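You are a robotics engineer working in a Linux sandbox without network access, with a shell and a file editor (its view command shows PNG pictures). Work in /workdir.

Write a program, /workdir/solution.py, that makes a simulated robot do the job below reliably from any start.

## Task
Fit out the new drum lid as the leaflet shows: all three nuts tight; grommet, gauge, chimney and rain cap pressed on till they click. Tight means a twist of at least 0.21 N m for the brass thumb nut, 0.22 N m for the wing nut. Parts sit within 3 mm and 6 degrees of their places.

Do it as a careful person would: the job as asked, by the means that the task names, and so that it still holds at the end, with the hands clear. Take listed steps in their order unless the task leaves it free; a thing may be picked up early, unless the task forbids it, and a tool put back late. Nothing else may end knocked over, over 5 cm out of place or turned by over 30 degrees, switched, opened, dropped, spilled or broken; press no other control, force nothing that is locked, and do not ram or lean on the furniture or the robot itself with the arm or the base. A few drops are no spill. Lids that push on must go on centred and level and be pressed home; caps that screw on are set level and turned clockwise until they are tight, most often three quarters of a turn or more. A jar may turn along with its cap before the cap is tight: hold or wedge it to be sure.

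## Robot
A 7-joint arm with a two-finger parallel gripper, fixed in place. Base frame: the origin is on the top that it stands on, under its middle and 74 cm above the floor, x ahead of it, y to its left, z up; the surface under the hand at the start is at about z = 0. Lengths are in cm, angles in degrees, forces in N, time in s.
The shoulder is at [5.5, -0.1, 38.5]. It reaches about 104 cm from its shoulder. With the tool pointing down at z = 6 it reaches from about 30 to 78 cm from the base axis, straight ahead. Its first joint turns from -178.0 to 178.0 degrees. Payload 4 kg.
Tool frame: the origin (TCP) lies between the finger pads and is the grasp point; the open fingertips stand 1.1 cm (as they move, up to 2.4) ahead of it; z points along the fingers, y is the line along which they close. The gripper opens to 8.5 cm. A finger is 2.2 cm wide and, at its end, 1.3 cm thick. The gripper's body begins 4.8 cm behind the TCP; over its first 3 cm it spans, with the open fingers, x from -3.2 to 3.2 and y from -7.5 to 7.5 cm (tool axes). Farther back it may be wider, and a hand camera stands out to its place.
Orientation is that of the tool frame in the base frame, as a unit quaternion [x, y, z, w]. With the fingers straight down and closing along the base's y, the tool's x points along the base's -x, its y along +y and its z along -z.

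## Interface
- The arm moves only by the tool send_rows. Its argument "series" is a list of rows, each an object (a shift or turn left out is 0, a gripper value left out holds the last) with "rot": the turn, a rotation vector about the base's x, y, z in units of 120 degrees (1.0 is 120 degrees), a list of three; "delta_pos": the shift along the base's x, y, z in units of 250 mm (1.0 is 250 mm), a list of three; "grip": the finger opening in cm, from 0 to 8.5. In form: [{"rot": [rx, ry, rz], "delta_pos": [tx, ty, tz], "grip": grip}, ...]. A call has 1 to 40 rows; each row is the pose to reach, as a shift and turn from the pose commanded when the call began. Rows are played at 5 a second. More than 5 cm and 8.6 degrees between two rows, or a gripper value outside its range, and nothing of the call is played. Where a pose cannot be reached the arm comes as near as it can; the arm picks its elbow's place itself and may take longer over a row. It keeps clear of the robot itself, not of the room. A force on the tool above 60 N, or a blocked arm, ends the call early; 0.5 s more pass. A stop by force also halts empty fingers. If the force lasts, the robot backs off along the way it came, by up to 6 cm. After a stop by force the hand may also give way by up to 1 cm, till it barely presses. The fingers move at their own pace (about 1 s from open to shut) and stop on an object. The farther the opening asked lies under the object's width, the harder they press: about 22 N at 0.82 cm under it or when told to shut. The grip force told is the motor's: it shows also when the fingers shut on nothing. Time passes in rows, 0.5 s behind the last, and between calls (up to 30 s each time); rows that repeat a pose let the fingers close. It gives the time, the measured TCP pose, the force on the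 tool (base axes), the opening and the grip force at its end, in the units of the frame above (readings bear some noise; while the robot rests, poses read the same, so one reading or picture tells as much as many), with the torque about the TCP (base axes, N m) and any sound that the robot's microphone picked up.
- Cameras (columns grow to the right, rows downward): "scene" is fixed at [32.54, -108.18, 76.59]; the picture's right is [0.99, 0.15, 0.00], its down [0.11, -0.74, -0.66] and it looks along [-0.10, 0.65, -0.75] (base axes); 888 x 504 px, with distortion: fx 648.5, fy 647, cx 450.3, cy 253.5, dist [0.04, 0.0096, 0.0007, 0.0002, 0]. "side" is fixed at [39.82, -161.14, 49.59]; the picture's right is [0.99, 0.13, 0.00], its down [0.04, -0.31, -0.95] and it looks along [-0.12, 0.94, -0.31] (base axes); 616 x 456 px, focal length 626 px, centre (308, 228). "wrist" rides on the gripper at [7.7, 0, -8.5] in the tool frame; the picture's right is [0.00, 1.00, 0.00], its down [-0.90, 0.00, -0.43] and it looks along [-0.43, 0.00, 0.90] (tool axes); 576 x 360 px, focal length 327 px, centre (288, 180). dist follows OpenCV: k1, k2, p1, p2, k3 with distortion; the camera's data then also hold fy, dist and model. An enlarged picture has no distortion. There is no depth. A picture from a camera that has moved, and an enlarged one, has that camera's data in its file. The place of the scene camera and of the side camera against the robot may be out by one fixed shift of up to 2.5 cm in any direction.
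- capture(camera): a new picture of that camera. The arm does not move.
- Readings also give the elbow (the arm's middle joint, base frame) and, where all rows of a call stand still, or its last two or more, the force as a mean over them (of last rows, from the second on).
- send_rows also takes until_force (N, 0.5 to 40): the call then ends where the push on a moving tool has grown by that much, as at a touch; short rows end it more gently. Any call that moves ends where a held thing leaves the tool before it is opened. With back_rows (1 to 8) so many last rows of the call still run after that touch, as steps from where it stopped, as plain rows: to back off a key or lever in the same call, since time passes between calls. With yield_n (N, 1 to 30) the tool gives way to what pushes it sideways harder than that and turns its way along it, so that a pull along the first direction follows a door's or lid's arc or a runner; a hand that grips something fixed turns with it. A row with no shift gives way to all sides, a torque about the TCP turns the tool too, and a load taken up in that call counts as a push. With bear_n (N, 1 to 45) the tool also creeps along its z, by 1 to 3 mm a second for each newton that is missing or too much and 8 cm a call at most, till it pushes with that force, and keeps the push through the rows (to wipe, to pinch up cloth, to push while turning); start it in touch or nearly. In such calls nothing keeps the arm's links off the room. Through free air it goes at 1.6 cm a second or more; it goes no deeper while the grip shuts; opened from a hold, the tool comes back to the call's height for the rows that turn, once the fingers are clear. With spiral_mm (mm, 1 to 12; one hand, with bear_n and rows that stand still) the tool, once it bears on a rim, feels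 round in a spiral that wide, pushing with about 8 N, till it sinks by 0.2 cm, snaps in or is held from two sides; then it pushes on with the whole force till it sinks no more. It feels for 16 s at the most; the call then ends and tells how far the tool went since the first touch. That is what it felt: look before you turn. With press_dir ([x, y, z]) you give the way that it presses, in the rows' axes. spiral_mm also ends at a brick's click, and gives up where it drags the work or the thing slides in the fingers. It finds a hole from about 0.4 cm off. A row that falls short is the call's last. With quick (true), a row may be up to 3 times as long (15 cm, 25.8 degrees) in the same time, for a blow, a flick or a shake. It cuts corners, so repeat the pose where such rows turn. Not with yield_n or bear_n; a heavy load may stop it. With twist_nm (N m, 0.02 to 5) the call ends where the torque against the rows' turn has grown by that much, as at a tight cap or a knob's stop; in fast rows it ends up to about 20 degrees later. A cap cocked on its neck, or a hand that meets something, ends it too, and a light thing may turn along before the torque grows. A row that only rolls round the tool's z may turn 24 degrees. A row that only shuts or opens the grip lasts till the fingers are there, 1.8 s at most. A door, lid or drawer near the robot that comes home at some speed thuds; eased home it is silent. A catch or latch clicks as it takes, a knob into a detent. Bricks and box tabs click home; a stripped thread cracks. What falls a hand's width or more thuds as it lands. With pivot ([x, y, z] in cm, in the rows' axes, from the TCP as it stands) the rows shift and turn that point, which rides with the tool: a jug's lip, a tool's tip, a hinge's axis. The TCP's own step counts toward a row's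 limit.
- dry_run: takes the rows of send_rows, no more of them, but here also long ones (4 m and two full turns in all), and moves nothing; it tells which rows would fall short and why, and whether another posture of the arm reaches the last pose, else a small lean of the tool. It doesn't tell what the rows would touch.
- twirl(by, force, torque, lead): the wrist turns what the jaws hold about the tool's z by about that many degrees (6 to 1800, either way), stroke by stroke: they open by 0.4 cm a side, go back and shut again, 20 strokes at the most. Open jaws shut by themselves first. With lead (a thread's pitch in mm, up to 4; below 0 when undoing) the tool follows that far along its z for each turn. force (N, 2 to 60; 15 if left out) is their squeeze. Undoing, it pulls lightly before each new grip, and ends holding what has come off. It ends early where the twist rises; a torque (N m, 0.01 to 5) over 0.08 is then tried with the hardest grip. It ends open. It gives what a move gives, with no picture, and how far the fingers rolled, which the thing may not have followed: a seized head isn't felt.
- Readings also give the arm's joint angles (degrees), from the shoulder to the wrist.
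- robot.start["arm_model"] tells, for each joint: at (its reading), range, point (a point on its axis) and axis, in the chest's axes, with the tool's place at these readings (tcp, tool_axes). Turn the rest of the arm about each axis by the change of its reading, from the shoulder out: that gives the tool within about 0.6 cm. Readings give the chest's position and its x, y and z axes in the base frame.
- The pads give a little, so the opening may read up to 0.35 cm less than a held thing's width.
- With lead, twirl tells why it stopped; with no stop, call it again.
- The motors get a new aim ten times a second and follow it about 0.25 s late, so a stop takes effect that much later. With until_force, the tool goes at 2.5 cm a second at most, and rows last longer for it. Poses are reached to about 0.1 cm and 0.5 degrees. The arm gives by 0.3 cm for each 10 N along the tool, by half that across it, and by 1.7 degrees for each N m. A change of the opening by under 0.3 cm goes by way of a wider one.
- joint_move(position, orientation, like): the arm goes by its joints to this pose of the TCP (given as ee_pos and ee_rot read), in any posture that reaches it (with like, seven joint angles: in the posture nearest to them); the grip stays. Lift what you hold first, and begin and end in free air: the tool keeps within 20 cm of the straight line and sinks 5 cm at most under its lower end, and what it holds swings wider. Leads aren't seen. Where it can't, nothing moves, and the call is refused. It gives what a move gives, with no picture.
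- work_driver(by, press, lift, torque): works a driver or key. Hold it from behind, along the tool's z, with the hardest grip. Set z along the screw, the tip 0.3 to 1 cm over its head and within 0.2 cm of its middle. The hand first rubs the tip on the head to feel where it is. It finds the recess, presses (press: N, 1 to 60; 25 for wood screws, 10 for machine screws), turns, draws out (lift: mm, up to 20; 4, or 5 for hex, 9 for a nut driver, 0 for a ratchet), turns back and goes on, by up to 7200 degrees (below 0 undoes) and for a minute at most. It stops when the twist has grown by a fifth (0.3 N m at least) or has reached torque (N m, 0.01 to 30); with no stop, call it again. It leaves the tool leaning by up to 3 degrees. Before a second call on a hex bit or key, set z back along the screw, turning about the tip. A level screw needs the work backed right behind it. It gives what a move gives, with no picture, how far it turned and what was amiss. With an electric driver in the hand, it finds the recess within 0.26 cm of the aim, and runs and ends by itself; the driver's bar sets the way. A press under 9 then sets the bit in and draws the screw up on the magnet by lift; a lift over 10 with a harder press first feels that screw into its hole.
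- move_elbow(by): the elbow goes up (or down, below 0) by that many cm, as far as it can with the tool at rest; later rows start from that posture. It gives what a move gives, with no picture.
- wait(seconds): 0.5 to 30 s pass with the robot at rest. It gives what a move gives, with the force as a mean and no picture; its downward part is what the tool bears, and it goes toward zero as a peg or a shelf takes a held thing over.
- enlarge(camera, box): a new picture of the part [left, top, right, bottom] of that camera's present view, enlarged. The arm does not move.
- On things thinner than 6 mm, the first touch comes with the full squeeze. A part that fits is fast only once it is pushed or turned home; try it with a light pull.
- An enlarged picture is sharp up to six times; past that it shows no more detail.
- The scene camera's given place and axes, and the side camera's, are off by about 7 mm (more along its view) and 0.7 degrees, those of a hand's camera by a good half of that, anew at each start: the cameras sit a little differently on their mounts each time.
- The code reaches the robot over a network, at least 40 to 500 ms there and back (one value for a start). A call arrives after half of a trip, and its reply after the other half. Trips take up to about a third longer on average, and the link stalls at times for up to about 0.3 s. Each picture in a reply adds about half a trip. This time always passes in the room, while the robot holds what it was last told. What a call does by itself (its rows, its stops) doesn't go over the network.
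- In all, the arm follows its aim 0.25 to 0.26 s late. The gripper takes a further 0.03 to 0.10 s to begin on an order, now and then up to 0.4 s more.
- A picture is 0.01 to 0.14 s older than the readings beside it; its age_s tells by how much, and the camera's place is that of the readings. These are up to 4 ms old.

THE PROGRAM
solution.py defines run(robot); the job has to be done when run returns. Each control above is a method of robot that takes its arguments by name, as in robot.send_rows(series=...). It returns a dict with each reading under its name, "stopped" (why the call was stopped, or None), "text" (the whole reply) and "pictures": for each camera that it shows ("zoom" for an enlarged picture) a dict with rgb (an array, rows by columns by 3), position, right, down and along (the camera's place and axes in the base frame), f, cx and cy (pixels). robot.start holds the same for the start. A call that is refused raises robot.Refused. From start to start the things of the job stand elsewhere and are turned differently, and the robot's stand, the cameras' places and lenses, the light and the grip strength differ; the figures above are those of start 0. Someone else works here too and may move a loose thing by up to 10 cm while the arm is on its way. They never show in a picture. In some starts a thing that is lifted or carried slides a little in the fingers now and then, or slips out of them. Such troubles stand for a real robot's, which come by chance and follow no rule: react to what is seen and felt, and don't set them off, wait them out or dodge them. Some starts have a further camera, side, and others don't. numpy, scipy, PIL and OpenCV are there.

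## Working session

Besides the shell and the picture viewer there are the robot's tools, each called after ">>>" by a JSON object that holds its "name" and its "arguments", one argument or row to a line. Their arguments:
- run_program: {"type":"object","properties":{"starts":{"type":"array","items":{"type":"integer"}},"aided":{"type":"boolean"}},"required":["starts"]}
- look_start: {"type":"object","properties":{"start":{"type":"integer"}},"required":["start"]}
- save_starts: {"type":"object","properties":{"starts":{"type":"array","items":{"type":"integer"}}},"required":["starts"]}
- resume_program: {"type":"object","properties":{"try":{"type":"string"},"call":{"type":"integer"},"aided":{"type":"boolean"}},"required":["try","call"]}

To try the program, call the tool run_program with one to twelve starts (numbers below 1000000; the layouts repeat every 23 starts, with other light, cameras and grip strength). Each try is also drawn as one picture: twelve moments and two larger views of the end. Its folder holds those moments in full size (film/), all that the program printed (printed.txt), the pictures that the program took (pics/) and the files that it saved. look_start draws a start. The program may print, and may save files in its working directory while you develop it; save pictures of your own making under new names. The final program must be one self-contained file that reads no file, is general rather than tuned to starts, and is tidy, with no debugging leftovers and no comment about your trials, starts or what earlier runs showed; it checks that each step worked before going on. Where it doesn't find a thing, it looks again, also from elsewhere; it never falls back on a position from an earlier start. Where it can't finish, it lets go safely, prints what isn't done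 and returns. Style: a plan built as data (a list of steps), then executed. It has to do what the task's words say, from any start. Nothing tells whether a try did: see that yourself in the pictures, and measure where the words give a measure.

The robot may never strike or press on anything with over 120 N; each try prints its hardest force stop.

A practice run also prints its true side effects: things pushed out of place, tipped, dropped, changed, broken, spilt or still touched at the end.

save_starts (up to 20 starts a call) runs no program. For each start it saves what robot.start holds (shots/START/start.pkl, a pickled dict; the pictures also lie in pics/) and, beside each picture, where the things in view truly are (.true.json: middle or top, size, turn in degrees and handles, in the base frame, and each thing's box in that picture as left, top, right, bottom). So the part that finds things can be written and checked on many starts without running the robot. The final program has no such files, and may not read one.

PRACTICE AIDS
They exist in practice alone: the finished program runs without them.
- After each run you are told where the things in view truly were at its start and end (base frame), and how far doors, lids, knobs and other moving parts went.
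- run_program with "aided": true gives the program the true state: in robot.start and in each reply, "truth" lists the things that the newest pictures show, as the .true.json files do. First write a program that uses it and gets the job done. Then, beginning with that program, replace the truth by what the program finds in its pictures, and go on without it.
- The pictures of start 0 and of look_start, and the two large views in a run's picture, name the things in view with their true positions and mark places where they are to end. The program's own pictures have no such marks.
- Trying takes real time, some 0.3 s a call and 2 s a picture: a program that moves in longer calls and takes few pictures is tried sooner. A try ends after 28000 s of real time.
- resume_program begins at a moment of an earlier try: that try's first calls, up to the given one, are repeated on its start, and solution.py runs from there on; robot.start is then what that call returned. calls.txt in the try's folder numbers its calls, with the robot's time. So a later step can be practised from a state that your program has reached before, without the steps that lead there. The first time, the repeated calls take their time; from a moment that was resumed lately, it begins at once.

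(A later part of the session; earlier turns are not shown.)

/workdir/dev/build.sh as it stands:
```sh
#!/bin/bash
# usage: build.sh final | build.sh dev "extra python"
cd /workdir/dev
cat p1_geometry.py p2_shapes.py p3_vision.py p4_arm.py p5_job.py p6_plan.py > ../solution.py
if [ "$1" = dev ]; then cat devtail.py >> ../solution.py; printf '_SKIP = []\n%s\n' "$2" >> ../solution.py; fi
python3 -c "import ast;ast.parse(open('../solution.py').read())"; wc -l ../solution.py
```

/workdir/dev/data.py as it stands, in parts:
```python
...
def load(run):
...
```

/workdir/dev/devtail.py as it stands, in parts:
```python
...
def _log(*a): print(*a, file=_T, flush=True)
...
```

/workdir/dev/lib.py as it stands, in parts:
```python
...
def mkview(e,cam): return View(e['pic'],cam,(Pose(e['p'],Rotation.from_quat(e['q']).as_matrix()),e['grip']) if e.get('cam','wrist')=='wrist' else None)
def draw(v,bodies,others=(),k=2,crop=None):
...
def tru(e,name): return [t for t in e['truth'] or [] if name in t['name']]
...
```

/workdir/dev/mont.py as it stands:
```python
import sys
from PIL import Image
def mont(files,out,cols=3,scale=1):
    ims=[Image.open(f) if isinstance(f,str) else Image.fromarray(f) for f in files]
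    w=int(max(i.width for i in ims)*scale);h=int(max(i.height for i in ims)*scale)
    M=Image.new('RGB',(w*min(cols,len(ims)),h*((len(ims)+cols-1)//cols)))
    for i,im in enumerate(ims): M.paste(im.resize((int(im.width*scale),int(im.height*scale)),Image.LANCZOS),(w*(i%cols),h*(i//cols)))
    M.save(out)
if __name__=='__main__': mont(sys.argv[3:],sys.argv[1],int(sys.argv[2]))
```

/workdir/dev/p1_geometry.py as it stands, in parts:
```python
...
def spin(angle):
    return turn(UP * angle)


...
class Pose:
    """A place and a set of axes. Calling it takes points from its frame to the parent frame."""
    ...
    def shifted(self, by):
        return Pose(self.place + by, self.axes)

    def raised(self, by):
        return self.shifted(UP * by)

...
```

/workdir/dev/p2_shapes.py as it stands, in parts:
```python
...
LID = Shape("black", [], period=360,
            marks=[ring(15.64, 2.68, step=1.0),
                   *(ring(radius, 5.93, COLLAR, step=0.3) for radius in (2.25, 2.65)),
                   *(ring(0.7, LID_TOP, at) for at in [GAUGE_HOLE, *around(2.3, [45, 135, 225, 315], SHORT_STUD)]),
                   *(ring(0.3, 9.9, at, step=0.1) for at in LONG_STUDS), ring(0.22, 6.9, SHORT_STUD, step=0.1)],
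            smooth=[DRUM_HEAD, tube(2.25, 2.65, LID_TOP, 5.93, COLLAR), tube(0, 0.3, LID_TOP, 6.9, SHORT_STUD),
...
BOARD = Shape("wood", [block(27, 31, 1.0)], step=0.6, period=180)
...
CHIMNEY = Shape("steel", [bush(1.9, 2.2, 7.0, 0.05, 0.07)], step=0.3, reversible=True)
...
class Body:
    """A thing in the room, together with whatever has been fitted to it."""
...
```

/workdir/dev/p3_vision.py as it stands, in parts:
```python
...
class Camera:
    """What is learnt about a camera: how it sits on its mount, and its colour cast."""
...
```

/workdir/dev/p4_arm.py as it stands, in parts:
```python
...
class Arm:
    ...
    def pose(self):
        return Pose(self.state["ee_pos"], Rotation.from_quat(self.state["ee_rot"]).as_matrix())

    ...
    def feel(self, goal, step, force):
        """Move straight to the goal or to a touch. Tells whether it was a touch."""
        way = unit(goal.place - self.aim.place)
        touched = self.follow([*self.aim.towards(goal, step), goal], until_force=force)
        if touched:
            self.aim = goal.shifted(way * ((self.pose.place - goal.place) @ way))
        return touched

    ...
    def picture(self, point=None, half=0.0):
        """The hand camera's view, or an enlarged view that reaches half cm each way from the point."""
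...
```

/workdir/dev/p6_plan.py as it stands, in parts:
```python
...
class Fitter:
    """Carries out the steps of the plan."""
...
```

```bash
cd /workdir/runs; grep -E "\] +(pop|snap|click|thud|crack|[a-z]+) " */trace.txt | grep -vE "\]  row|\]  $|refine|polish|check_hold|pin_down|best|calibrate" | cut -c1-200 | head -50; grep -il "pop" */printed.txt
```

```text
010_start1/trace.txt:send_rows 1 {} t 0.8 [4.06, -45.79, 36.87] F [-0.03, -0.05, -0.01] [-0.01, 0.0, 0.03] g 8.51 0.1 [-89.8, 22.1, 4.2, 85.7, -1.7, 72.2, -85.9]   []
010_start1/trace.txt:send_rows 16 {} t 4.7 [25.02, -45.05, 33.97] F [0.6, 0.6, 0.3] [0.0, 0.03, 0.01] g 8.51 0.1 [-82.5, 29.9, -24.7, 82.0, 12.6, 70.9, -3.1]   []
010_start1/trace.txt:send_rows 12 {} t 8.1 [13.25, -33.8, 26.79] F [-0.21, 0.17, 0.04] [-0.01, -0.01, -0.02] g 8.51 0.0 [-67.0, 13.3, -1.8, 123.0, 22.4, 41.3, -89.0]   []
010_start1/trace.txt:send_rows 11 {} t 11.2 [16.49, -39.23, 25.81] F [0.25, -0.07, 0.17] [0.01, 0.03, -0.01] g 8.51 0.1 [-93.3, 25.6, -24.7, 106.5, 13.4, 50.6, -5.3]   []
010_start1/trace.txt:send_rows 11 {} t 14.3 [14.68, -33.36, 26.78] F [0.05, 0.33, 0.24] [0.01, -0.03, 0.02] g 8.51 0.1 [-130.5, 25.6, -55.2, 118.2, 8.7, 44.2, 75.3]   []
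010_start1/trace.txt:send_rows 11 {} t 17.4 [13.29, -31.88, 14.88] F [0.08, -0.09, -0.5] [0.04, 0.0, 0.01] g 8.51 0.1 [-87.1, 28.1, -8.3, 142.4, -6.2, -5.0, 19.1]   []
010_start1/trace.txt:send_rows 10 {} t 20.3 [32.11, -52.7, 30.15] F [0.34, -0.42, 0.8] [0.02, 0.02, 0.0] g 8.51 0.1 [-67.7, 29.3, -2.6, 92.2, -4.5, 36.9, 13.5]   []
010_start1/trace.txt:send_rows 5 {} t 22.2 [42.16, -58.78, 30.24] F [0.58, -0.44, -0.17] [0.0, 0.06, -0.03] g 8.51 0.1 [-59.7, 41.7, -1.1, 68.7, -0.9, 47.7, 4.8]   []
010_start1/trace.txt:send_rows 1 {} t 23.3 [42.15, -58.78, 30.24] F [-0.03, 0.08, -0.08] [0.02, -0.06, -0.05] g 8.51 0.0 [-59.7, 41.7, -1.1, 68.7, -0.9, 47.6, 4.8]   []
010_start1/trace.txt:send_rows 8 {} t 25.6 [23.58, -58.37, 15.35] F [-0.5, -0.11, -0.23] [-0.01, 0.04, 0.02] g 4.7 0.0 [-74.5, 54.6, -2.3, 67.3, 2.1, 58.1, 27.1]   []
010_start1/trace.txt:send_rows 4 {} t 27.3 [28.6, -63.26, 12.47] F [0.14, -0.72, -0.03] [-0.02, -0.01, -0.02] g 4.7 0.0 [-71.1, 65.8, -1.6, 47.3, 1.4, 67.1, 24.8]   []
010_start1/trace.txt:send_rows 7 {} t 29.6 [28.59, -63.37, 4.5] F [0.0, -0.19, -0.5] [0.02, -0.02, -0.02] g 4.7 0.0 [-71.0, 72.6, -1.3, 47.3, 1.2, 60.3, 24.9]   []
010_start1/trace.txt:send_rows 3 {} t 30.9 [28.6, -63.27, 4.51] F [0.01, 0.08, -0.08] [-0.04, 0.01, 0.01] g 4.7 0.0 [-70.6, 72.0, -0.9, 48.6, 1.5, 59.2, 24.4]   []
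010_start1/trace.txt:send_rows 2 {} t 32.4 [28.6, -63.27, 4.5] F [-0.02, 0.24, -0.02] [-0.03, 0.01, 0.04] g 2.61 26.0 [-70.6, 72.0, -0.9, 48.6, 1.5, 59.2, 24.4]   []
010_start1/trace.txt:send_rows 4 {} t 33.8 [28.63, -63.31, 13.4] F [0.6, -0.4, -0.1] [-0.03, 0.0, -0.01] g 2.61 26.0 [-70.5, 64.9, -0.9, 47.6, 1.3, 67.3, 24.6]   []
010_start1/trace.txt:send_rows 12 {} t 37.1 [12.99, -37.04, 13.43] F [-0.6, -1.0, -0.5] [-0.01, 0.0, -0.01] g 2.61 25.5 [-82.5, 35.6, -3.8, 119.1, 4.5, 25.8, 30.3]   []
010_start1/trace.txt:send_rows 6 {} t 39.2 [20.06, -48.92, 13.47] F [-0.4, 0.1, 0.3] [0.0, -0.03, 0.05] g 2.61 25.4 [-76.1, 45.7, -3.0, 92.8, 3.0, 41.6, 26.8]   []
010_start1/trace.txt:send_rows 2 {} t 40.8 [20.05, -48.9, 13.48] F [0.12, 0.1, -0.26] [-0.01, 0.0, 0.01] g 3.62 0.0 [-76.1, 45.7, -3.0, 92.8, 3.0, 41.6, 26.8]   []
010_start1/trace.txt:send_rows 2 {} t 41.8 [20.08, -48.88, 21.51] F [-0.5, 0.8, 0.2] [0.0, -0.02, 0.0] g 3.62 0.0 [-76.2, 38.1, -3.2, 89.5, 2.3, 52.3, 27.3]   []
010_start1/trace.txt:send_rows 1 {} t 42.7 [20.07, -48.88, 21.46] F [-0.11, -0.07, -0.18] [0.0, -0.03, 0.03] g 3.62 0.0 [-76.2, 38.2, -3.2, 89.4, 2.3, 52.4, 27.3]   []
010_start1/trace.txt:send_rows 7 {} t 44.8 [37.86, -36.74, 18.58] F [0.21, 0.17, 0.11] [0.0, 0.02, 0.02] g 6.4 0.1 [-48.8, 38.4, 0.7, 95.8, -0.7, 45.9, -10.0]   []
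010_start1/trace.txt:send_rows 4 {} t 46.5 [41.35, -42.94, 15.67] F [0.36, -0.37, -0.14] [-0.02, 0.0, 0.02] g 6.4 0.1 [-50.1, 48.1, 1.1, 81.2, -1.1, 50.8, -8.3]   []
010_start1/trace.txt:send_rows 7 {} t 48.8 [41.5, -42.82, 7.72] F [-0.18, -0.14, -0.1] [-0.01, 0.01, 0.0] g 6.4 0.1 [-49.8, 55.7, 1.2, 82.6, -1.7, 41.7, -8.1]   []
010_start1/trace.txt:send_rows 3 {} t 50.1 [41.38, -42.84, 7.73] F [-0.25, 0.0, 0.09] [-0.03, 0.0, -0.03] g 6.4 0.0 [-49.9, 55.7, 1.2, 82.8, -1.7, 41.7, -8.0]   []
010_start1/trace.txt:send_rows 2 {} t 52.0 [41.34, -42.81, 7.73] F [0.13, 0.12, 0.01] [-0.01, 0.0, 0.0] g 4.27 26.2 [-49.9, 55.6, 1.4, 82.9, -1.8, 41.6, -8.3]   []
010_start1/trace.txt:send_rows 5 {} t 54.2 [41.44, -42.79, 17.63] F [-0.2, 0.4, -0.3] [-0.02, 0.0, 0.0] g 0.04 20.9 [-49.1, 46.4, 2.1, 80.5, -1.5, 53.3, -8.8]  stopped in row 5: the held thing left th
010_start1/trace.txt:send_rows 1 {} t 55.3 [41.43, -42.79, 18.1] F [0.3, 0.0, 0.4] [-0.02, -0.03, -0.02] g 0.04 21.2 [-49.1, 46.0, 2.2, 80.4, -1.5, 53.8, -8.8]   []
010_start1/trace.txt:send_rows 6 {} t 57.2 [53.66, -48.11, 19.48] F [0.19, -0.04, 0.27] [-0.01, 0.0, 0.0] g 6.73 0.0 [-42.1, 62.2, 10.4, 42.1, -9.2, 76.3, -40.9]   []
010_start1/trace.txt:send_rows 4 {} t 59.5 [53.61, -55.17, 16.47] F [0.44, -0.19, 0.06] [-0.02, 0.01, 0.01] g 6.73 0.1 [-49.1, 81.7, 10.4, 2.6, -10.4, 95.8, -40.3]   []
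010_start1/trace.txt:send_rows 6 {} t 61.8 [53.75, -55.33, 8.52] F [-0.03, 0.03, -0.06] [-0.01, 0.01, 0.02] g 6.73 0.1 [-48.4, 84.5, 11.1, 10.7, -11.1, 85.1, -39.4]   []
010_start1/trace.txt:send_rows 3 {} t 63.0 [53.72, -55.19, 8.55] F [-0.3, -0.01, -0.33] [0.0, 0.0, 0.0] g 6.73 0.0 [-47.8, 82.2, 11.1, 16.2, -10.9, 81.6, -39.5]   []
010_start1/trace.txt:send_rows 2 {} t 64.5 [53.71, -55.18, 8.53] F [0.34, -0.01, 0.05] [0.01, 0.0, 0.0] g 4.61 25.8 [-47.8, 82.2, 11.1, 16.2, -10.9, 81.6, -39.5]   []
010_start1/trace.txt:send_rows 5 {} t 66.6 [53.86, -55.08, 18.07] F [0.2, -0.3, 0.1] [0.02, -0.02, 0.02] g 0.0 18.5 [-48.7, 80.3, 12.6, 2.9, -12.3, 96.4, -41.0]  stopped in row 5: the held thing left 
010_start1/trace.txt:send_rows 1 {} t 67.7 [53.86, -55.09, 18.08] F [0.08, 0.01, -0.15] [-0.02, -0.01, 0.03] g 0.0 19.1 [-48.7, 80.3, 12.6, 2.9, -12.2, 96.4, -41.0]   []
010_start1/trace.txt:send_rows 9 {} t 70.9 [32.33, -66.98, 11.29] F [-0.16, -0.28, 0.13] [-0.01, 0.01, 0.0] g 3.46 0.1 [-88.5, 61.4, -24.1, 80.0, 6.2, 12.3, 31.2]   []
010_start1/trace.txt:send_rows 4 {} t 72.6 [36.69, -71.18, 12.21] F [0.11, -0.26, -0.08] [0.0, -0.01, -0.02] g 3.46 0.1 [-82.7, 65.2, -22.0, 65.7, 5.4, 21.5, 29.0]   []
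010_start1/trace.txt:send_rows 7 {} t 75.0 [36.54, -71.16, 4.15] F [-0.05, -0.1, -0.32] [0.01, 0.02, -0.01] g 3.46 0.0 [-82.7, 73.4, -22.1, 64.1, 6.2, 15.4, 31.0]   []
010_start1/trace.txt:send_rows 3 {} t 76.2 [36.55, -71.17, 4.19] F [-0.12, -0.03, 0.13] [0.01, -0.02, -0.03] g 3.46 0.1 [-82.4, 73.2, -21.6, 64.4, 6.0, 15.0, 30.4]   []
010_start1/trace.txt:send_rows 2 {} t 77.9 [36.58, -71.24, 4.45] F [-0.34, 0.32, 2.06] [0.0, -0.03, 0.05] g 0.4 22.0 [-82.4, 72.9, -21.6, 64.4, 5.9, 15.0, 30.4]   []
010_start1/trace.txt:send_rows 5 {} t 79.5 [36.56, -70.95, 13.95] F [-0.2, 0.1, 0.9] [-0.02, -0.03, 0.01] g 0.4 22.3 [-82.5, 63.1, -21.5, 66.5, 4.7, 22.3, 28.2]   []
010_start1/trace.txt:send_rows 16 {} t 83.6 [13.65, -40.57, 13.94] F [-0.1, 0.3, -0.7] [0.0, 0.01, 0.04] g 0.4 22.1 [-92.6, 41.6, -18.5, 145.0, -16.9, -40.9, 18.5]   ['out of reach, approached as far 
010_start1/trace.txt:send_rows 3 {} t 85.1 [17.17, -44.99, 14.12] F [1.2, -0.3, -0.7] [-0.02, -0.01, 0.0] g 0.4 22.3 [-85.6, 40.7, -15.8, 135.7, -23.4, -32.0, 20.4]   []
010_start1/trace.txt:send_rows 2 {} t 86.8 [17.14, -44.96, 14.09] F [0.27, 0.07, -0.02] [-0.03, 0.0, 0.0] g 2.48 0.1 [-85.7, 40.7, -15.8, 135.8, -23.4, -32.1, 20.4]   []
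010_start1/trace.txt:send_rows 2 {} t 88.1 [17.16, -45.02, 22.15] F [-0.5, -0.3, 0.6] [0.02, -0.04, 0.03] g 2.48 0.1 [-80.6, 24.6, -8.5, 133.3, -31.5, -13.4, 26.7]   []
010_start1/trace.txt:send_rows 1 {} t 88.9 [17.13, -45.02, 22.1] F [-0.39, -0.08, 0.06] [0.02, -0.02, 0.0] g 2.48 0.1 [-80.6, 24.7, -8.5, 133.3, -31.5, -13.5, 26.7]   []
010_start1/trace.txt:send_rows 9 {} t 91.9 [44.64, -54.64, 15.76] F [0.26, 0.07, 0.44] [0.01, 0.02, 0.02] g 4.61 0.2 [-45.4, 64.1, 27.3, 48.2, -25.4, 72.2, 6.2]   []
010_start1/trace.txt:send_rows 4 {} t 95.6 [47.94, -60.52, 12.68] F [0.07, 0.25, -0.1] [-0.01, 0.02, 0.01] g 4.61 0.0 [-54.5, 84.7, 40.1, 1.9, -39.8, 93.2, -4.2]   []
010_start1/trace.txt:send_rows 6 {} t 96.7 [47.96, -60.51, 12.69] F [0.0, -0.4, 0.1] [0.01, -0.03, -0.02] g 4.61 0.2 [-54.5, 84.7, 40.1, 1.9, -39.8, 93.2, -4.2]   ['out of reach, approached as far as 
010_start1/trace.txt:send_rows 4 {} t 99.7 [48.01, -60.67, 4.84] F [0.19, -0.3, -0.09] [-0.02, -0.02, 0.0] g 4.61 0.1 [-54.5, 91.0, 47.0, 1.3, -46.7, 87.5, -4.4]   []
010_start1/trace.txt:send_rows 2 {} t 101.3 [47.99, -60.7, 4.82] F [0.13, -0.34, 0.18] [0.01, 0.02, 0.01] g 2.45 25.1 [-54.7, 91.0, 46.7, 1.5, -46.9, 87.4, -4.1]   []
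009_start23/printed.txt
```

```bash
cd /workdir/runs; grep -n -E "^    (34[4-9]|35[0-6]) " 013_start4/trace.txt | cut -c1-200; awk '/===== damper/,0' 013_start4/trace.txt | grep -v "^    " | cut -c1-220 | head -20
```

```text
428:    344 picture 46 zoom
429:    345 send 7 t 691.6 [23.16, -35.52, 20.86] F [0.07, 0.13, 0.39] [0.04, -0.03, -0.01] g 8.51 0.1 [-61, 23, 4, 123, -1, 24, -5]  
430:    346 picture 47 zoom
433:    347 send 10 t 695.4 [31.89, -51.32, 14.32] F [0.0, -0.58, -0.14] [0.0, 0.01, 0.02] g 8.51 0.0 [-64, 46, 0, 90, 0, 34, 5]  
434:    348 picture 48 zoom
435:    349 send 7 t 697.9 [39.52, -46.8, 14.43] F [0.14, 0.18, -0.27] [0.02, -0.03, -0.01] g 8.51 0.0 [-54, 46, 0, 90, 1, 34, -6]  
436:    350 picture 49 zoom
443:    351 send 16 t 725.9 [37.13, -50.02, 7.27] F [4.56, -2.28, 16.93] [0.86, -0.65, -0.35] g 8.57 1.2 [-50, 78, -1, 35, 16, 90, 34]  
444:    352 picture 50 zoom
447:    353 send 2 t 727.8 [37.03, -49.86, 7.37] F [5.1, -1.9, 17.2] [0.95, -0.61, -0.36] g 8.57 0.1 [-50, 76, -1, 40, 17, 86, 35]  
448:    354 send 7 until=5.0 t 729.0 [37.1, -49.94, 7.44] F [0.3, -0.7, 2.8] [0.17, -0.1, -0.09] g 8.55 0.0 [-50, 77, -1, 38, 17, 87, 36]  row 2: FORCE by as much as was asked; th
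450:    355 send 17 t 733.5 [39.86, -47.25, 13.23] F [0.05, -0.02, -0.05] [-0.04, 0.0, -0.01] g 8.55 0.1 [-55, 48, 0, 90, 0, 31, -3]  
451:    356 picture 51 zoom
===== damper disc t 691.6 call 346
polish disc q 0.54 [ 35.96 -49.48   2.09] tilt 0.0 yaw 45.1 | true-est [ 0.14 -0.02  0.16] tilt 0 yaw -45.0 [0.5s]
scan 420 postures [7.0s]
pin_down disc 0.72 [ 36.  -49.5   1.8] t179; 0.54 [ 36.  -49.5   2.7] t0; 0.54 [ 36.  -49.5   2.7] t0; | true-est [0.13 0.01 1.05] tilt 0 yaw -45.0 [4.2s]
polish disc q 0.73 [ 35.95 -49.51   2.5 ] tilt 178.7 yaw -0.9 | true-est [0.13 0.01 1.05] tilt 0 yaw -45.0 [0.2s]
best none [3.1s]
best lean 150 heading 319 w 7.4 hand [-0.43  0.37 -0.83] cost 1.94 pick [69.22 17.14 84.17 31.53] place [ 69.31  51.73  89.16 134.03] target tilt 90 yaw 67 [7.1s]
refine disc [0.1, 0.1, 0.1] q 0.64 moved [ 0.02 -0.03 -0.09] [0. 0. 0.] [ 35.98 -49.53   2.41] tilt 178.7 yaw -0.9 | true-est [0.01 0.04 1.14] tilt 0 yaw -45.0
refine disc [0.2, 0.2, 0.2] q 0.55 moved [-0.01  0.02 -0.11] [-0.06  0.03  2.69] [ 35.94 -49.49   2.39] tilt 178.7 yaw -3.6 | true-est [ 0.05 -0.01  1.16] tilt 0 yaw -45.0
PRINT damper disc: the fingers met something on the way down; trying again
polish disc q 0.67 [ 35.95 -49.49   2.44] tilt 178.7 yaw 10.8 | true-est [ 0.04 -0.01  1.11] tilt 0 yaw -45.0 [0.2s]
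polish disc q 0.66 [ 35.95 -49.5    2.43] tilt 179.0 yaw 32.4 | true-est [ 0.04 -0.01  1.12] tilt 0 yaw -45.0 [0.2s]
best none [3.0s]
best lean 150 heading 287 w 7.4 hand [-0.16  0.54 -0.83] cost 2.02 pick [60.51 34.11 55.97 47.84] place [ 69.31  51.73  89.16 134.03] target tilt 90 yaw 99 [6.6s]
refine disc [0.1, 0.1, 0.1] q 0.60 moved [ 0.02 -0.06 -0.01] [0. 0. 0.] [ 35.96 -49.55   2.43] tilt 178.7 yaw 10.8 | true-est [0.02 0.05 1.12] tilt 0 yaw -45.0
refine disc [0.2, 0.2, 0.2] q 0.58 moved [ 0.01 -0.   -0.01] [ 0.09 -0.03 -4.34] [ 35.95 -49.49   2.43] tilt 178.7 yaw 15.2 | true-est [ 0.03 -0.01  1.12] tilt 0 yaw -45.0
polish disc q 0.05 [ 31.42 -55.99   4.71] tilt 92.3 yaw 96.4 | true-est [-4.8  -1.89 -3.28] tilt 168 yaw -89.0 [0.2s]
scan 420 postures [6.5s]
pin_down disc 0.16 [ 30.9 -57.6   4.1] t91; 0.11 [ 29.9 -57.8   7. ] t113; 0.10 [ 30.7 -56.9   4.2] t90; | true-est [-3.67  0.01 -2.75] tilt 168 yaw -89.0 [3.4s]
scan 420 postures [21.2s]
```

```bash
cd /workdir/runs; grep -h "^pin_down" 013_start4/trace.txt | head -13 | cut -c1-170;  for s in 3 7; do grep -h "^pin_down" 013_start$s/trace.txt | head -12 | cut -c1-60 | awk '{printf "%s %s; ", $2, $3}'; echo; done; grep -i "pop" 009_start23/printed.txt | cut -c1-200; grep -hE " (pop|snap|click|thud|crack)" 013*/trace.txt | cut -c1-175
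```

```text
pin_down cap 0.76 [ 47.3 -48.7   2.9] t0; 0.09 [ 36.6 -50.4   2. ] t0; | true-est [ 0.14 -0.05  0.07] tilt 0 yaw -45.0 [1.7s]
pin_down handle 0.60 [ 28.5 -63.3   2.8] t0; 0.18 [ 32.6 -67.    3. ] t0; | true-est [ 0.05  0.01 -0.01] tilt 0 yaw -45.0 [1.8s]
pin_down disc 0.67 [ 35.9 -49.5   2.7] t0; 0.05 [ 18.1 -69.2   0.4] t0; | true-est [ 0.16 -0.01  0.22] tilt 0 yaw -45.0 [1.8s]
pin_down gauge 0.45 [ 53.6 -55.2   4.4] t0; 0.04 [ 21.2 -68.7   2.7] t0; | true-est [ 0.05 -0.03  0.07] tilt 0 yaw -45.0 [1.5s]
pin_down grommet 0.80 [ 48.  -60.8   2.5] t0; 0.14 [ 36.4 -62.    2.5] t0; | true-est [ 0.15  0.04 -0.05] tilt 0 yaw -45.0 [1.1s]
pin_down thumb 0.75 [ 40.9 -66.5   2. ] t0; 0.71 [ 36.3 -61.9   1.9] t0; | true-est [ 0.09 -0.02 -0.23] tilt 0 yaw -45.0 [1.2s]
pin_down thumb 0.71 [ 36.3 -61.9   1.9] t0; 0.11 [ 28.1 -53.9   1.6] t23; | true-est [ 0.08  0.01 -0.13] tilt 0 yaw -45.0 [1.2s]
pin_down washer 0.69 [ 42.3 -56.    2.4] t0; | true-est [ 0.1   0.09 -0.21] tilt 0 yaw -45.0 [0.4s]
pin_down chimney 0.04 [ 19.1 -68.2   3.3] t0; 0.03 [ 28.5 -77.6   3.3] t0; | true-est [22.27 25.38  1.15] tilt 0 yaw -45.0 [1.4s]
pin_down wing 0.55 [ 37.4 -72.1   2.3] t0; 0.54 [ 37.4 -72.1   2. ] t0; | true-est [ 0.09  0.02 -0.17] tilt 0 yaw -45.0 [1.4s]
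pin_down spacer 0.75 [ 28.2 -53.8   2.3] t0; 0.75 [ 31.7 -57.3   2.3] t0; | true-est [ 0.08  0.15 -0.11] tilt 0 yaw -45.0 [1.0s]
pin_down spacer 0.75 [ 31.7 -57.3   2.3] t0; 0.09 [ 18.7 -65.7   1.1] t11; | true-est [ 0.05  0.03 -0.07] tilt 0 yaw -45.0 [1.0s]
pin_down handle 0.83 [ 14.8 -33.7   7.7] t0; 0.39 [ 14.6 -34.1   7.2] t84; 0.27 [ 14.7 -33.7   7.8] t26; | true-est [ 0.08 -0.06  0.04] tilt 0 yaw -40.0 [1.7s]
cap 0.74; handle 0.60; disc 0.68; gauge 0.44; grommet 0.83; thumb 0.76; thumb 0.69; washer 0.74; chimney 0.68; wing 0.63; spacer 0.80; spacer 0.76; 
cap 0.73; handle 0.68; disc 0.70; gauge 0.46; grommet 0.83; thumb 0.76; thumb 0.70; washer 0.69; chimney 0.13; wing 0.66; spacer 0.78; spacer 0.71; 
go p [ 23.33 -30.73   9.05] err [-0.18  0.14 -0.79] stopped in row 6: it sank and bears again, or is held from two sides; the commanded pose is now the measured o F [1.2, -0.2, 0.8] [0.02, 0.02, 0.0] 
go p [ 15.33 -22.17  12.91] err [ 0.22  0.2  -1.19] stopped in row 6: it sank and bears again, or is held from two sides; the commanded pose is now the measured o F [0.0, -0.1, 0.6] [0.01, -0.01, 0.02
    559 send 5 until=4.0 t 1036.9 [24.13, -30.17, 7.09] F [1.4, -1.7, -0.5] [0.17, 0.01, 0.0] g 2.45 37.1 [-43, 45, 9, 124, 21, 14, 60] snap row 3: FORCE by as much as was ask
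    591 send 17 until=36.0 t 1103.4 [23.84, -30.27, 8.18] F [0.7, 5.4, 25.4] [0.05, 0.0, 0.01] g 4.68 35.9 [-62, 42, -1, 129, -14, 6, 47] snap 
    618 send 10 until=4.0 t 1155.1 [15.42, -22.48, 10.36] F [0.9, 0.1, -3.2] [-0.02, -0.03, -0.02] g 4.41 37.2 [-57, 39, 16, 133, -26, 24, 23] snap row 7: FORCE by as much as 
    645 send 13 until=4.0 t 1211.7 [15.4, -22.27, 13.51] F [0.3, -0.6, -0.9] [0.0, 0.01, 0.0] g 5.51 36.8 [-55, 30, 18, 138, -26, 22, 22] pop 
    646 send 9 until=4.0 t 1214.0 [15.35, -22.32, 13.0] F [0.4, 0.7, -0.1] [0.07, 0.07, 0.0] g 5.51 37.3 [-56, 32, 17, 138, -26, 21, 22] snap row 8: FORCE by as much as was as
    582 send 5 until=4.0 t 1272.6 [25.4, -33.29, 7.13] F [0.3, -0.8, -3.1] [-0.04, 0.0, 0.0] g 2.51 27.4 [-36, 47, 19, 120, -7, 15, -84] snap row 3: FORCE by as much as was as
    613 send 17 until=36.0 t 1351.2 [24.97, -33.49, 7.97] F [-1.7, 2.8, 20.6] [0.01, -0.01, 0.0] g 4.66 26.1 [-74, 44, -12, 126, 28, 5, 17] snap 
    655 send 10 until=4.0 t 1521.5 [17.65, -24.46, 10.38] F [-0.5, -2.0, -2.9] [-0.01, -0.02, -0.04] g 4.29 26.9 [-73, 37, -6, 133, -1, 17, -27] snap row 8: FORCE by as much a
    684 send 8 until=4.0 t 1588.0 [17.69, -24.37, 12.99] F [0.9, -0.5, -3.4] [0.05, 0.01, 0.01] g 5.51 27.1 [-71, 32, -8, 136, 14, 17, -15] snap row 6: FORCE by as much as was
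    687 send 17 until=24.0 t 1595.3 [17.73, -24.46, 12.14] F [-2.2, -0.1, 20.1] [0.03, -0.04, 0.09] g 5.59 26.9 [-70, 33, -7, 136, 14, 15, -16] pop 
```

```bash
cd /workdir/runs; grep -i -B2 -A2 "pop" 009_start23/printed.txt | sed -E 's/; the commanded pose is now the measured o//' | cut -c1-330; sed -n '/===== rain cap/,$p' 013_start7/trace.txt | grep -E "^    68[1-9]|^    69" | cut -c1-170
```

```text
   foot at 2.8152880260791724
    T pit gauge [23.6, -30.8, 7.3] -37.0 5 [4.0, 10.6]
go p [ 23.33 -30.73   9.05] err [-0.18  0.14 -0.79] stopped in row 6: it sank and bears again, or is held from two sides F [1.2, -0.2, 0.8] [0.02, 0.02, 0.0] g 4.61 24.7 t 445.9 {'mean force': [0.05, 1.71, 7.24], 'the tool went since the first touch': [-0.16, 0.14, -0.78], 'heard': 'pop'}
   foot at 2.0252880260791732
    T pit gauge [23.5, -30.8, 6.5] -37.0 3 [3.3, 9.7]
--
   foot at 11.500943480203292
    T red rain cap [15.1, -22.3, 13.5] -45.0 1 [11.4, 15.6]
go p [ 15.33 -22.17  12.91] err [ 0.22  0.2  -1.19] stopped in row 6: it sank and bears again, or is held from two sides F [0.0, -0.1, 0.6] [0.01, -0.01, 0.02] g 5.55 26.4 t 516.0 {'mean force': [-0.51, 0.75, 4.4], 'the tool went since the first touch': [0.14, 0.24, -1.15], 'heard': 'snap, pop'}
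   foot at 10.310943480203292
    T red rain cap [15.3, -22.2, 12.3] -45.0 0 [10.3, 14.4]
    681 send 2 t 1581.1 [17.77, -24.4, 14.56] F [-0.2, -0.4, -0.3] [0.0, -0.02, -0.02] g 5.51 27.1 [-72, 29, -10, 135, 13, 20, -15]  
    682 send 2 t 1582.3 [17.66, -24.42, 14.55] F [0.5, 1.0, -0.4] [0.02, 0.0, -0.01] g 5.51 27.6 [-72, 29, -10, 135, 13, 20, -15]  
    683 send 13 until=4.0 t 1585.8 [17.7, -24.46, 13.38] F [-0.7, -0.2, 0.0] [0.01, -0.02, -0.06] g 5.51 27.3 [-71, 31, -8, 135, 14, 18, -15]  
    684 send 8 until=4.0 t 1588.0 [17.69, -24.37, 12.99] F [0.9, -0.5, -3.4] [0.05, 0.01, 0.01] g 5.51 27.1 [-71, 32, -8, 136, 14, 17, -15] snap row 6: FORCE by as much a
    685 send 3 t 1589.4 [17.69, -24.37, 12.99] F [0.42, -0.3, -3.27] [0.0, 0.03, 0.0] g 5.51 27.7 [-70, 32, -8, 136, 14, 17, -15]  
    686 send 4 until=4.0 t 1591.0 [17.69, -24.38, 12.99] F [-0.8, 0.0, 0.2] [-0.01, 0.03, -0.01] g 5.51 26.7 [-70, 32, -8, 136, 14, 17, -15]  row 4: FORCE by as much as w
    687 send 17 until=24.0 t 1595.3 [17.73, -24.46, 12.14] F [-2.2, -0.1, 20.1] [0.03, -0.04, 0.09] g 5.59 26.9 [-70, 33, -7, 136, 14, 15, -16] pop 
    688 send 2 t 1597.8 [17.75, -24.42, 12.18] F [0.01, 0.03, -0.15] [0.02, 0.0, 0.03] g 7.08 0.0 [-70, 33, -7, 136, 14, 15, -16]  
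    689 send 4 t 1599.5 [17.73, -24.45, 13.42] F [-0.6, 0.1, 0.5] [-0.02, 0.0, -0.01] g 7.08 0.1 [-71, 31, -8, 135, 13, 18, -15]  
    690 send 1 t 1600.9 [17.69, -24.34, 14.33] F [-0.2, -0.7, -0.5] [-0.02, -0.03, -0.02] g 7.08 0.1 [-72, 29, -9, 135, 13, 20, -14]  
    691 send 7 t 1603.2 [22.69, -25.11, 21.56] F [0.38, 0.23, 0.33] [0.0, 0.01, 0.01] g 8.53 0.0 [-66, 16, -12, 133, 9, 27, -17]  
    692 picture 127 wrist
    693 send 7 t 1606.0 [15.2, -28.86, 21.65] F [-0.34, 0.25, 0.18] [0.02, 0.03, 0.0] g 8.53 0.1 [-83, 16, -12, 132, 6, 27, 3]  
    694 picture 128 wrist
    695 send 5 t 1638.4 [14.15, -26.96, 23.82] F [-0.08, 0.06, 0.42] [-0.01, 0.01, 0.0] g 8.53 0.2 [-86, 10, -13, 134, 3, 32, 7]  
    696 picture 129 zoom
    697 send 7 t 1641.2 [21.95, -23.04, 23.85] F [-0.12, 0.19, -0.2] [0.02, 0.01, 0.04] g 8.53 0.1 [-69, 10, -16, 134, 6, 32, -16]  
    698 picture 130 zoom
    699 send 4 t 1643.8 [21.92, -23.03, 29.84] F [-0.6, -0.1, 0.7] [-0.02, -0.02, 0.02] g 8.53 0.1 [-70, 2, -16, 128, 1, 46, -10]  
```

```bash
cd /workdir/dev; cat lib.py data.py; cat mock.py | head -60; grep -n "picture" ../runs/013_start4/trace.txt | head -9
```

```text
import sys, time, pickle
for f in ('p1_geometry','p2_shapes','p3_vision','p4_arm','p5_job','p6_plan'): exec(compile(open(f'/workdir/dev/{f}.py').read(),f,'exec'))
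from data import load
from mont import mont
np.set_printoptions(suppress=True,precision=2,linewidth=170)
def mkview(e,cam): return View(e['pic'],cam,(Pose(e['p'],Rotation.from_quat(e['q']).as_matrix()),e['grip']) if e.get('cam','wrist')=='wrist' else None)
def draw(v,bodies,others=(),k=2,crop=None):
    im=cv2.resize(v.image,None,fx=k,fy=k,interpolation=cv2.INTER_CUBIC).clip(0,255).astype(np.uint8)
    for b in bodies:
        P,_=b.outline(v.pose.place,others); P=P[v.shows(P)]
        for u in (v.project(P)+.5)*k-.5: cv2.circle(im,tuple(int(x) for x in np.round(u*16)),14,(0,255,0),-1,cv2.LINE_AA,4)
    if crop is not None:
        c=(v.project(bodies[0].middle)*k).astype(int); h=int(crop/v.pixel_size(bodies[0].middle)*k)
        im=cv2.resize(cv2.getRectSubPix(im,(2*h,2*h),tuple(map(float,c))),(400,400),interpolation=cv2.INTER_AREA)
    return im
def tru(e,name): return [t for t in e['truth'] or [] if name in t['name']]
SH=dict(spacer=SPACER,handle=BAR,thumb=THUMB_NUT,disc=DISC,washer=WASHER,wing=WING_NUT,grommet=GROMMET,gauge=GAUGE,chimney=CHIMNEY,cap=RAIN_CAP)
def calibrated(s):
    M=pickle.load(open('/tmp/M.pkl','rb')); cam=Camera(); cam.mount=M[s][0].copy(); L=load(f'010_start{s}'); lid=Body(LID,Pose(*M[s][1:]))
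    v=mkview([e for e in L if e['tag']=='lid'][0],cam); P=lid.pose(ring(11.5,4.5)[:,:3]); c=np.median(sample(v.image,v.project(P)[None])[0],axis=0); cam.cast=(c/c.mean()).astype(np.float32)
    return L,cam,lid
import pickle, glob, numpy as np, os
from PIL import Image
def load(run):
    log=pickle.load(open(f'/workdir/runs/{run}/log.pkl','rb'))
    if 'rgb' in log[0]['pic']: return log
    fs=[f for f in sorted(glob.glob(f'/workdir/runs/{run}/pics/*.png'),key=lambda f:int(os.path.basename(f).split('_')[0])) if not os.path.basename(f).startswith('000_')]
    assert len(fs)>=len(log),(len(fs),len(log))
    for e,f in zip(log,fs):
        e['file']=f; e['pic']['rgb']=np.array(Image.open(f).convert('RGB'))
    return log
from lib import *
class R:
    start=pickle.load(open('/workdir/shots/0/start.pkl','rb'))
FOOT=[(SPACER,(28.3,-53.7,1)),(SPACER,(31.8,-57.3,1)),(BAR,(28.6,-63.3,2)),(THUMB_NUT,(36.4,-61.9,1)),(THUMB_NUT,(41,-66.5,1)),(DISC,(36.1,-49.5,2.2)),(WASHER,(42.4,-55.9,2)),(WING_NUT,(37.5,-72.1,1)),(GROMMET,(48.1,-60.8,1.4)),(GAUGE,(53.7,-55.2,1.4)),(CHIMNEY,(41.4,-42.8,1)),(RAIN_CAP,(47.4,-48.8,1))]
def world(lid=(13.8,-31.8,-46)):
    f=Fitter(R()); b=f.bench
    b.lid=Body(LID,Pose([lid[0],lid[1],0],spin(lid[2]))); b.board=Body(BOARD,Pose([39.2,-56.9,0],spin(-45)))
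    lf=Body(LEAFLET,Pose([44.4,-21.4,0],spin(-41))); b.fixtures=[lf,lf.at(lf.pose@Pose([0,-2,0]))]
    for sh,p in FOOT:
        b.loose.append(Body(sh,Pose(p,spin(-45))))
        if sh in HOLDERS: b.fixtures.append(Body(Shape('wood',[tube(0,HOLDERS[sh][0],0,p[2]+HOLDERS[sh][1]-.2)]),Pose(at_height(p,0))))
    return f
def choose(f,part,step):
    pl=Planner(f.bench,part); turns=[(0.0,a) for a in range(0,360,step.period or 15)]
    if part.shape is GAUGE: turns=[(6.0*bool(a),a) for _,a in turns]
    return pl,pl.direct(f.goal(step),turns,0.05 if step.fastening=="press" else .35)
def show(f,c):
    if not c: return None
    g,t=c; return f'lean {g.lean} head {g.heading:.0f} w {g.grip.width} tips {g.hand(UP*fingertip(g.grip.width))[2]:.2f} cost {g.cost:.1f} pick {np.array(f.arm.posture(g.pose@g.hand)).round(0)} place {np.array(f.arm.posture(t@g.hand)).round(0)} tilt {t.tilt:.0f} yaw {t.yaw:.0f}'
if __name__=='__main__':
    f=world(); print(f.arm.links,f.arm.shoulder,f.arm.eye.place,f.arm.eye.axes)
    for p,yaw,lean in (((13.89,-35.11,26.62),-140,15),((15.43,-34.67,26.76),0,15),((53.63,-55.23,8.49),-90,0),((32.09,-52.48,30.33),-55,22)): print(np.array(f.arm.posture(Pose(p,tool_axes(yaw,lean)))))
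    for step in PLAN:
        pass
        part=[p for p in f.bench.loose if p.shape is step.shape][0]; t0=time.time()
        pl,c=choose(f,part,step); print(step.name,show(f,c),round(time.time()-t0,1))
        for nm,pt in (('part',part.middle),('goal',f.goal(step)(part.shape.middle))):
            s=f.bench.stances(pt,max(22,1.8*part.shape.size),pl.relief,(-.2,.2),0); print('     look',nm,s[0].place,round(slant(s[0])),np.array(f.arm.posture(s[0])).round(0))
        f.bench.loose.remove(part); part.pose=Pose([*step.spot,step.seat]); f.bench.lid.fitted.append(part)
5:    2 picture 0 wrist
8:    4 picture 1 wrist
10:    6 picture 2 wrist
12:    8 picture 3 wrist
14:    10 picture 4 wrist
18:    12 picture 5 wrist
20:    14 picture 6 wrist
48:    16 picture 7 zoom
50:    18 picture 8 zoom
```

```bash
cd /workdir/dev; export OMP_NUM_THREADS=1; cat >> lib.py <<'E'
def state(run):
    S=pickle.load(open(f'/workdir/runs/{run}/state.pkl','rb')); cam=Camera(); cam.mount,cam.cast=S['mount'],S['cast']
    return load(run),cam,Body(LID,Pose(*S['lid'])),Body(BOARD,Pose(*S['board']))
def tbody(t,shape):
    b=Body(shape,Pose(axes=spin(t['yaw']))); b.pose=b.pose.shifted(np.array(t['centre'])-b.middle); return b
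E
cat > t9.py <<'E'
from lib import *
ims=[]
for run in ('013_start4','013_start3'):
    L,cam,lid,board=state(run); v=mkview(L[5],cam)
    ch=tbody(tru(L[5],'chimney')[0],CHIMNEY)
    ims.append(draw(v,[ch],k=1.5))
cv2.imwrite('/tmp/a.png',np.vstack(ims)[...,::-1])
E
python3 t9.py
```

```text
(no output)
```

View /tmp/a.png

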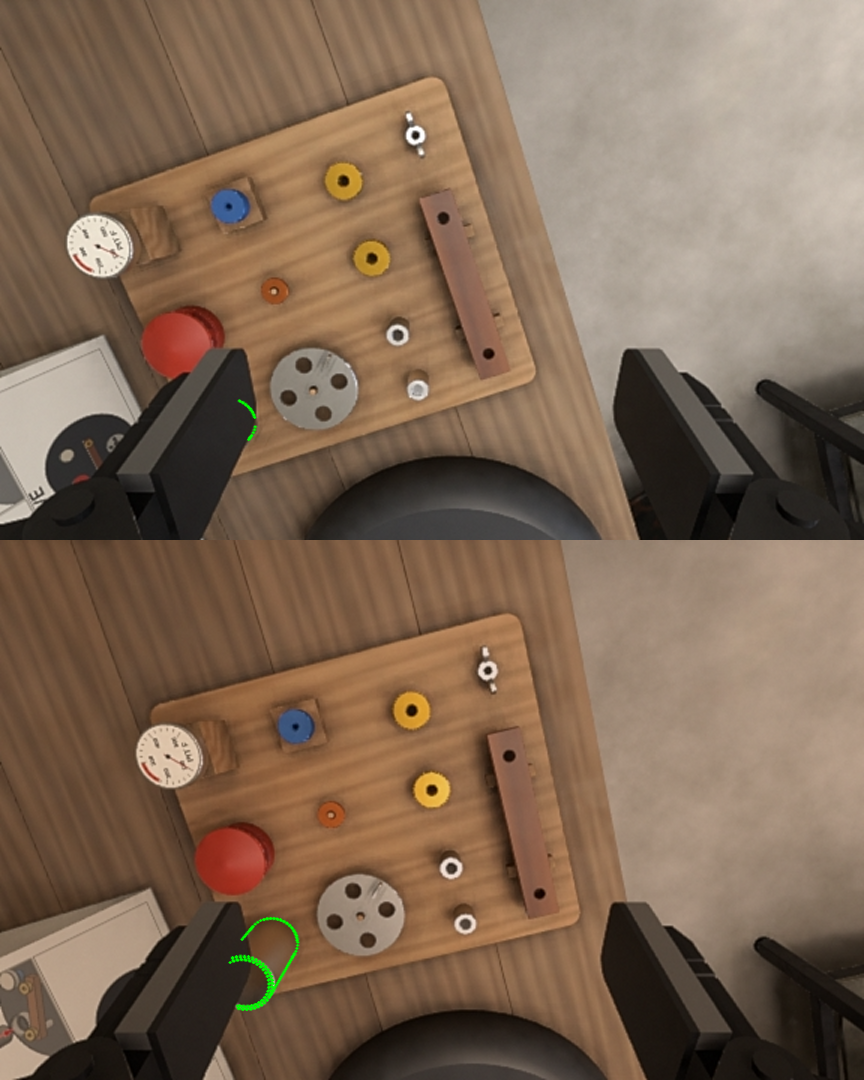

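```bash
cd /workdir/runs; for r in 010_start{1,2,3,4,5,6,7,8} 011_start{2,4,7} 012_start4 013_start{3,4,7}; do echo -n "$r: picks $(grep -cE 'g [0-9.]+ [2-4][0-9]\.[0-9].*' $r/trace.txt) ; "; grep -E "held thing left" $r/trace.txt | sed -E 's/.* t ([0-9.]+) (\[[^]]*\]).*/\1 \2/' | tr '\n' ';'; echo; done; grep -B3 -A0 "held thing left" 013_start7/trace.txt | cut -c1-110
```

```text
010_start1: picks 20 ; 54.2 [41.44, -42.79, 17.63];66.6 [53.86, -55.08, 18.07];
010_start2: picks 24 ; 
010_start3: picks 8 ; 
010_start4: picks 20 ; 
010_start5: picks 24 ; 
010_start6: picks 18 ; 
010_start7: picks 22 ; 
010_start8: picks 23 ; 
011_start2: picks 63 ; 
011_start4: picks 53 ; 
011_start7: picks 58 ; 
012_start4: picks 0 ; 
013_start3: picks 239 ; 
013_start4: picks 140 ; 
013_start7: picks 241 ; 154.5 [31.9, -57.3, 7.08];323.4 [23.59, -45.02, 12.45];
    48 send 7 until=5.0 t 148.5 [31.84, -57.35, 4.94] F [0.6, -0.7, 0.3] [0.01, 0.02, 0.01] g 3.26 0.1 [-82, 7
    49 send 6 until=2.5 t 150.6 [31.83, -57.28, 4.44] F [0.1, 1.1, 0.2] [0.01, -0.03, 0.04] g 3.26 0.0 [-82, 7
    50 send 2 t 152.2 [31.88, -57.29, 4.48] F [-0.28, 0.2, -0.03] [0.02, -0.03, 0.03] g 1.81 28.2 [-82, 73, -4
    51 send 8 until=12.0 t 154.5 [31.9, -57.3, 7.08] F [0.1, -0.1, 0.1] [0.0, 0.02, 0.0] g 0.01 22.5 [-82, 71,
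--
    121 send 6 until=2.5 t 316.6 [36.42, -61.91, 3.65] F [0.3, 0.6, 0.9] [0.01, 0.01, 0.0] g 4.3 0.0 [-74, 80,
    122 send 2 t 318.2 [36.42, -61.91, 3.68] F [0.03, 0.05, 0.06] [0.04, 0.01, 0.0] g 2.87 27.8 [-74, 80, -37,
    123 send 8 until=12.0 t 320.7 [36.43, -61.93, 6.93] F [0.8, 0.0, -0.6] [0.02, 0.03, -0.01] g 2.87 27.6 [-7
    124 send 18 t 323.4 [23.59, -45.02, 12.45] F [0.7, 0.2, -0.7] [0.0, 0.01, -0.01] g 0.0 14.2 [-92, 52, -38,
```

```bash
cd /workdir/dev; cat > /tmp/x.py <<'E'
_SKIP = ['spacer','handle','thumb','disc','washer','wing']
def _press(self):
    arm = self.arm
    def home():
        for force in (6.0, 12.0, 24.0, 36.0):
            if 'snap' in ''.join(arm.sounds): break
            arm.feel(arm.aim.raised(-2.0), 0.1, force)
    home()
    _log('EXP pull')
    for f in (2, 4, 6, 9, 13, 18, 25):
        if not arm.feel(arm.aim.raised(0.7), 0.04, f): break
    arm.picture()
    _log('EXP push'); arm.sounds.clear(); home()
    _log('EXP pull again'); arm.feel(arm.aim.raised(0.7), 0.04, 2)
    _log('EXP push more')
    for f in (5, 10, 15, 20):
        arm.feel(arm.aim.raised(-0.7), 0.04, f)
    _log('EXP pull again'); arm.feel(arm.aim.raised(0.7), 0.04, 2); arm.feel(arm.aim.raised(-0.7), 0.04, 3)
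    _log('EXP end')
    return True
Fitter.press = _press
E
./build.sh dev "$(cat /tmp/x.py)"
```

```text
1440 ../solution.py
```

>>> {"name": "run_program", "arguments": {
  "starts": [0],
  "aided": true
}}

```text
start 0: the program ran to its end; ended at 628 s after 225 calls; force stops 0; side effects: none; picture: runs/014_start0/film.png
truly, at the start (base frame, cm): new drum lid middle [13.8, -31.8, 5.0], turned -46.0 degrees; steel spacer middle [28.3, -53.7, 2.2], turned -45.0 degrees; steel spacer middle [31.8, -57.3, 2.2], turned -45.0 degrees; wooden handle bar middle [28.6, -63.3, 2.8], turned -45.0 degrees; damper disc middle [36.1, -49.5, 2.9], turned -45.0 degrees; copper washer middle [42.4, -55.9, 2.2], turned -45.0 degrees; brass thumb nut middle [36.4, -61.9, 1.8], turned -45.0 degrees; brass thumb nut middle [41.0, -66.5, 1.8], turned -45.0 degrees; wing nut middle [37.5, -72.1, 2.1], turned -45.0 degrees; chimney pipe middle [41.4, -42.8, 4.5], turned -45.0 degrees; red rain cap middle [47.4, -48.8, 3.0], turned -45.0 degrees; blue grommet middle [48.1, -60.8, 2.4], turned -45.0 degrees; pit gauge middle [53.7, -55.2, 4.5], turned -45.0 degrees; hardware board middle [39.2, -56.9, 2.8], turned -45.0 degrees; leaflet middle [44.4, -21.4, 13.3], turned -41.0 degrees
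truly, at the end (base frame, cm): new drum lid middle [13.9, -31.5, 5.0], turned -45.0 degrees; steel spacer middle [28.3, -53.7, 2.2], turned -45.0 degrees; steel spacer middle [31.8, -57.3, 2.2], turned -45.0 degrees; wooden handle bar middle [28.6, -63.3, 2.8], turned -45.0 degrees; damper disc middle [36.1, -49.5, 2.9], turned -45.0 degrees; copper washer middle [42.4, -55.9, 2.2], turned -45.0 degrees; brass thumb nut middle [36.4, -61.9, 1.8], turned -45.0 degrees; brass thumb nut middle [41.0, -66.5, 1.8], turned -45.0 degrees; wing nut middle [37.5, -72.1, 2.1], turned -45.0 degrees; chimney pipe middle [15.2, -21.9, 8.0], turned -45.0 degrees; red rain cap middle [15.2, -21.9, 12.3], turned -46.0 degrees; blue grommet middle [23.5, -30.4, 4.9], turned -83.0 degrees; pit gauge middle [23.5, -30.4, 4.7], turned -43.0 degrees; leaflet middle [44.4, -21.4, 13.3], turned -41.0 degrees
truly, parts that move: brown takeout box right inner wall turns from 90 (shut) to 0 (open) degrees: 0 at the start, 0 to 0 on the way, 0 at the end; brown takeout box left outer wall turns from 90 (shut) to 0 (open) degrees: 0 at the start, 0 to 0 on the way, 0 at the end; brown takeout box left front ear turns from 90 (shut) to 0 (open) degrees: -0 at the start, -0 to -0 on the way, -0 at the end; brown takeout box right outer wall turns from 90 (shut) to 0 (open) degrees: 0 at the start, 0 to 0 on the way, 0 at the end; brown takeout box left inner wall turns from 90 (shut) to 0 (open) degrees: 0 at the start, 0 to 0 on the way, 0 at the end
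end t 628.2 calls 225 cpu 231
```

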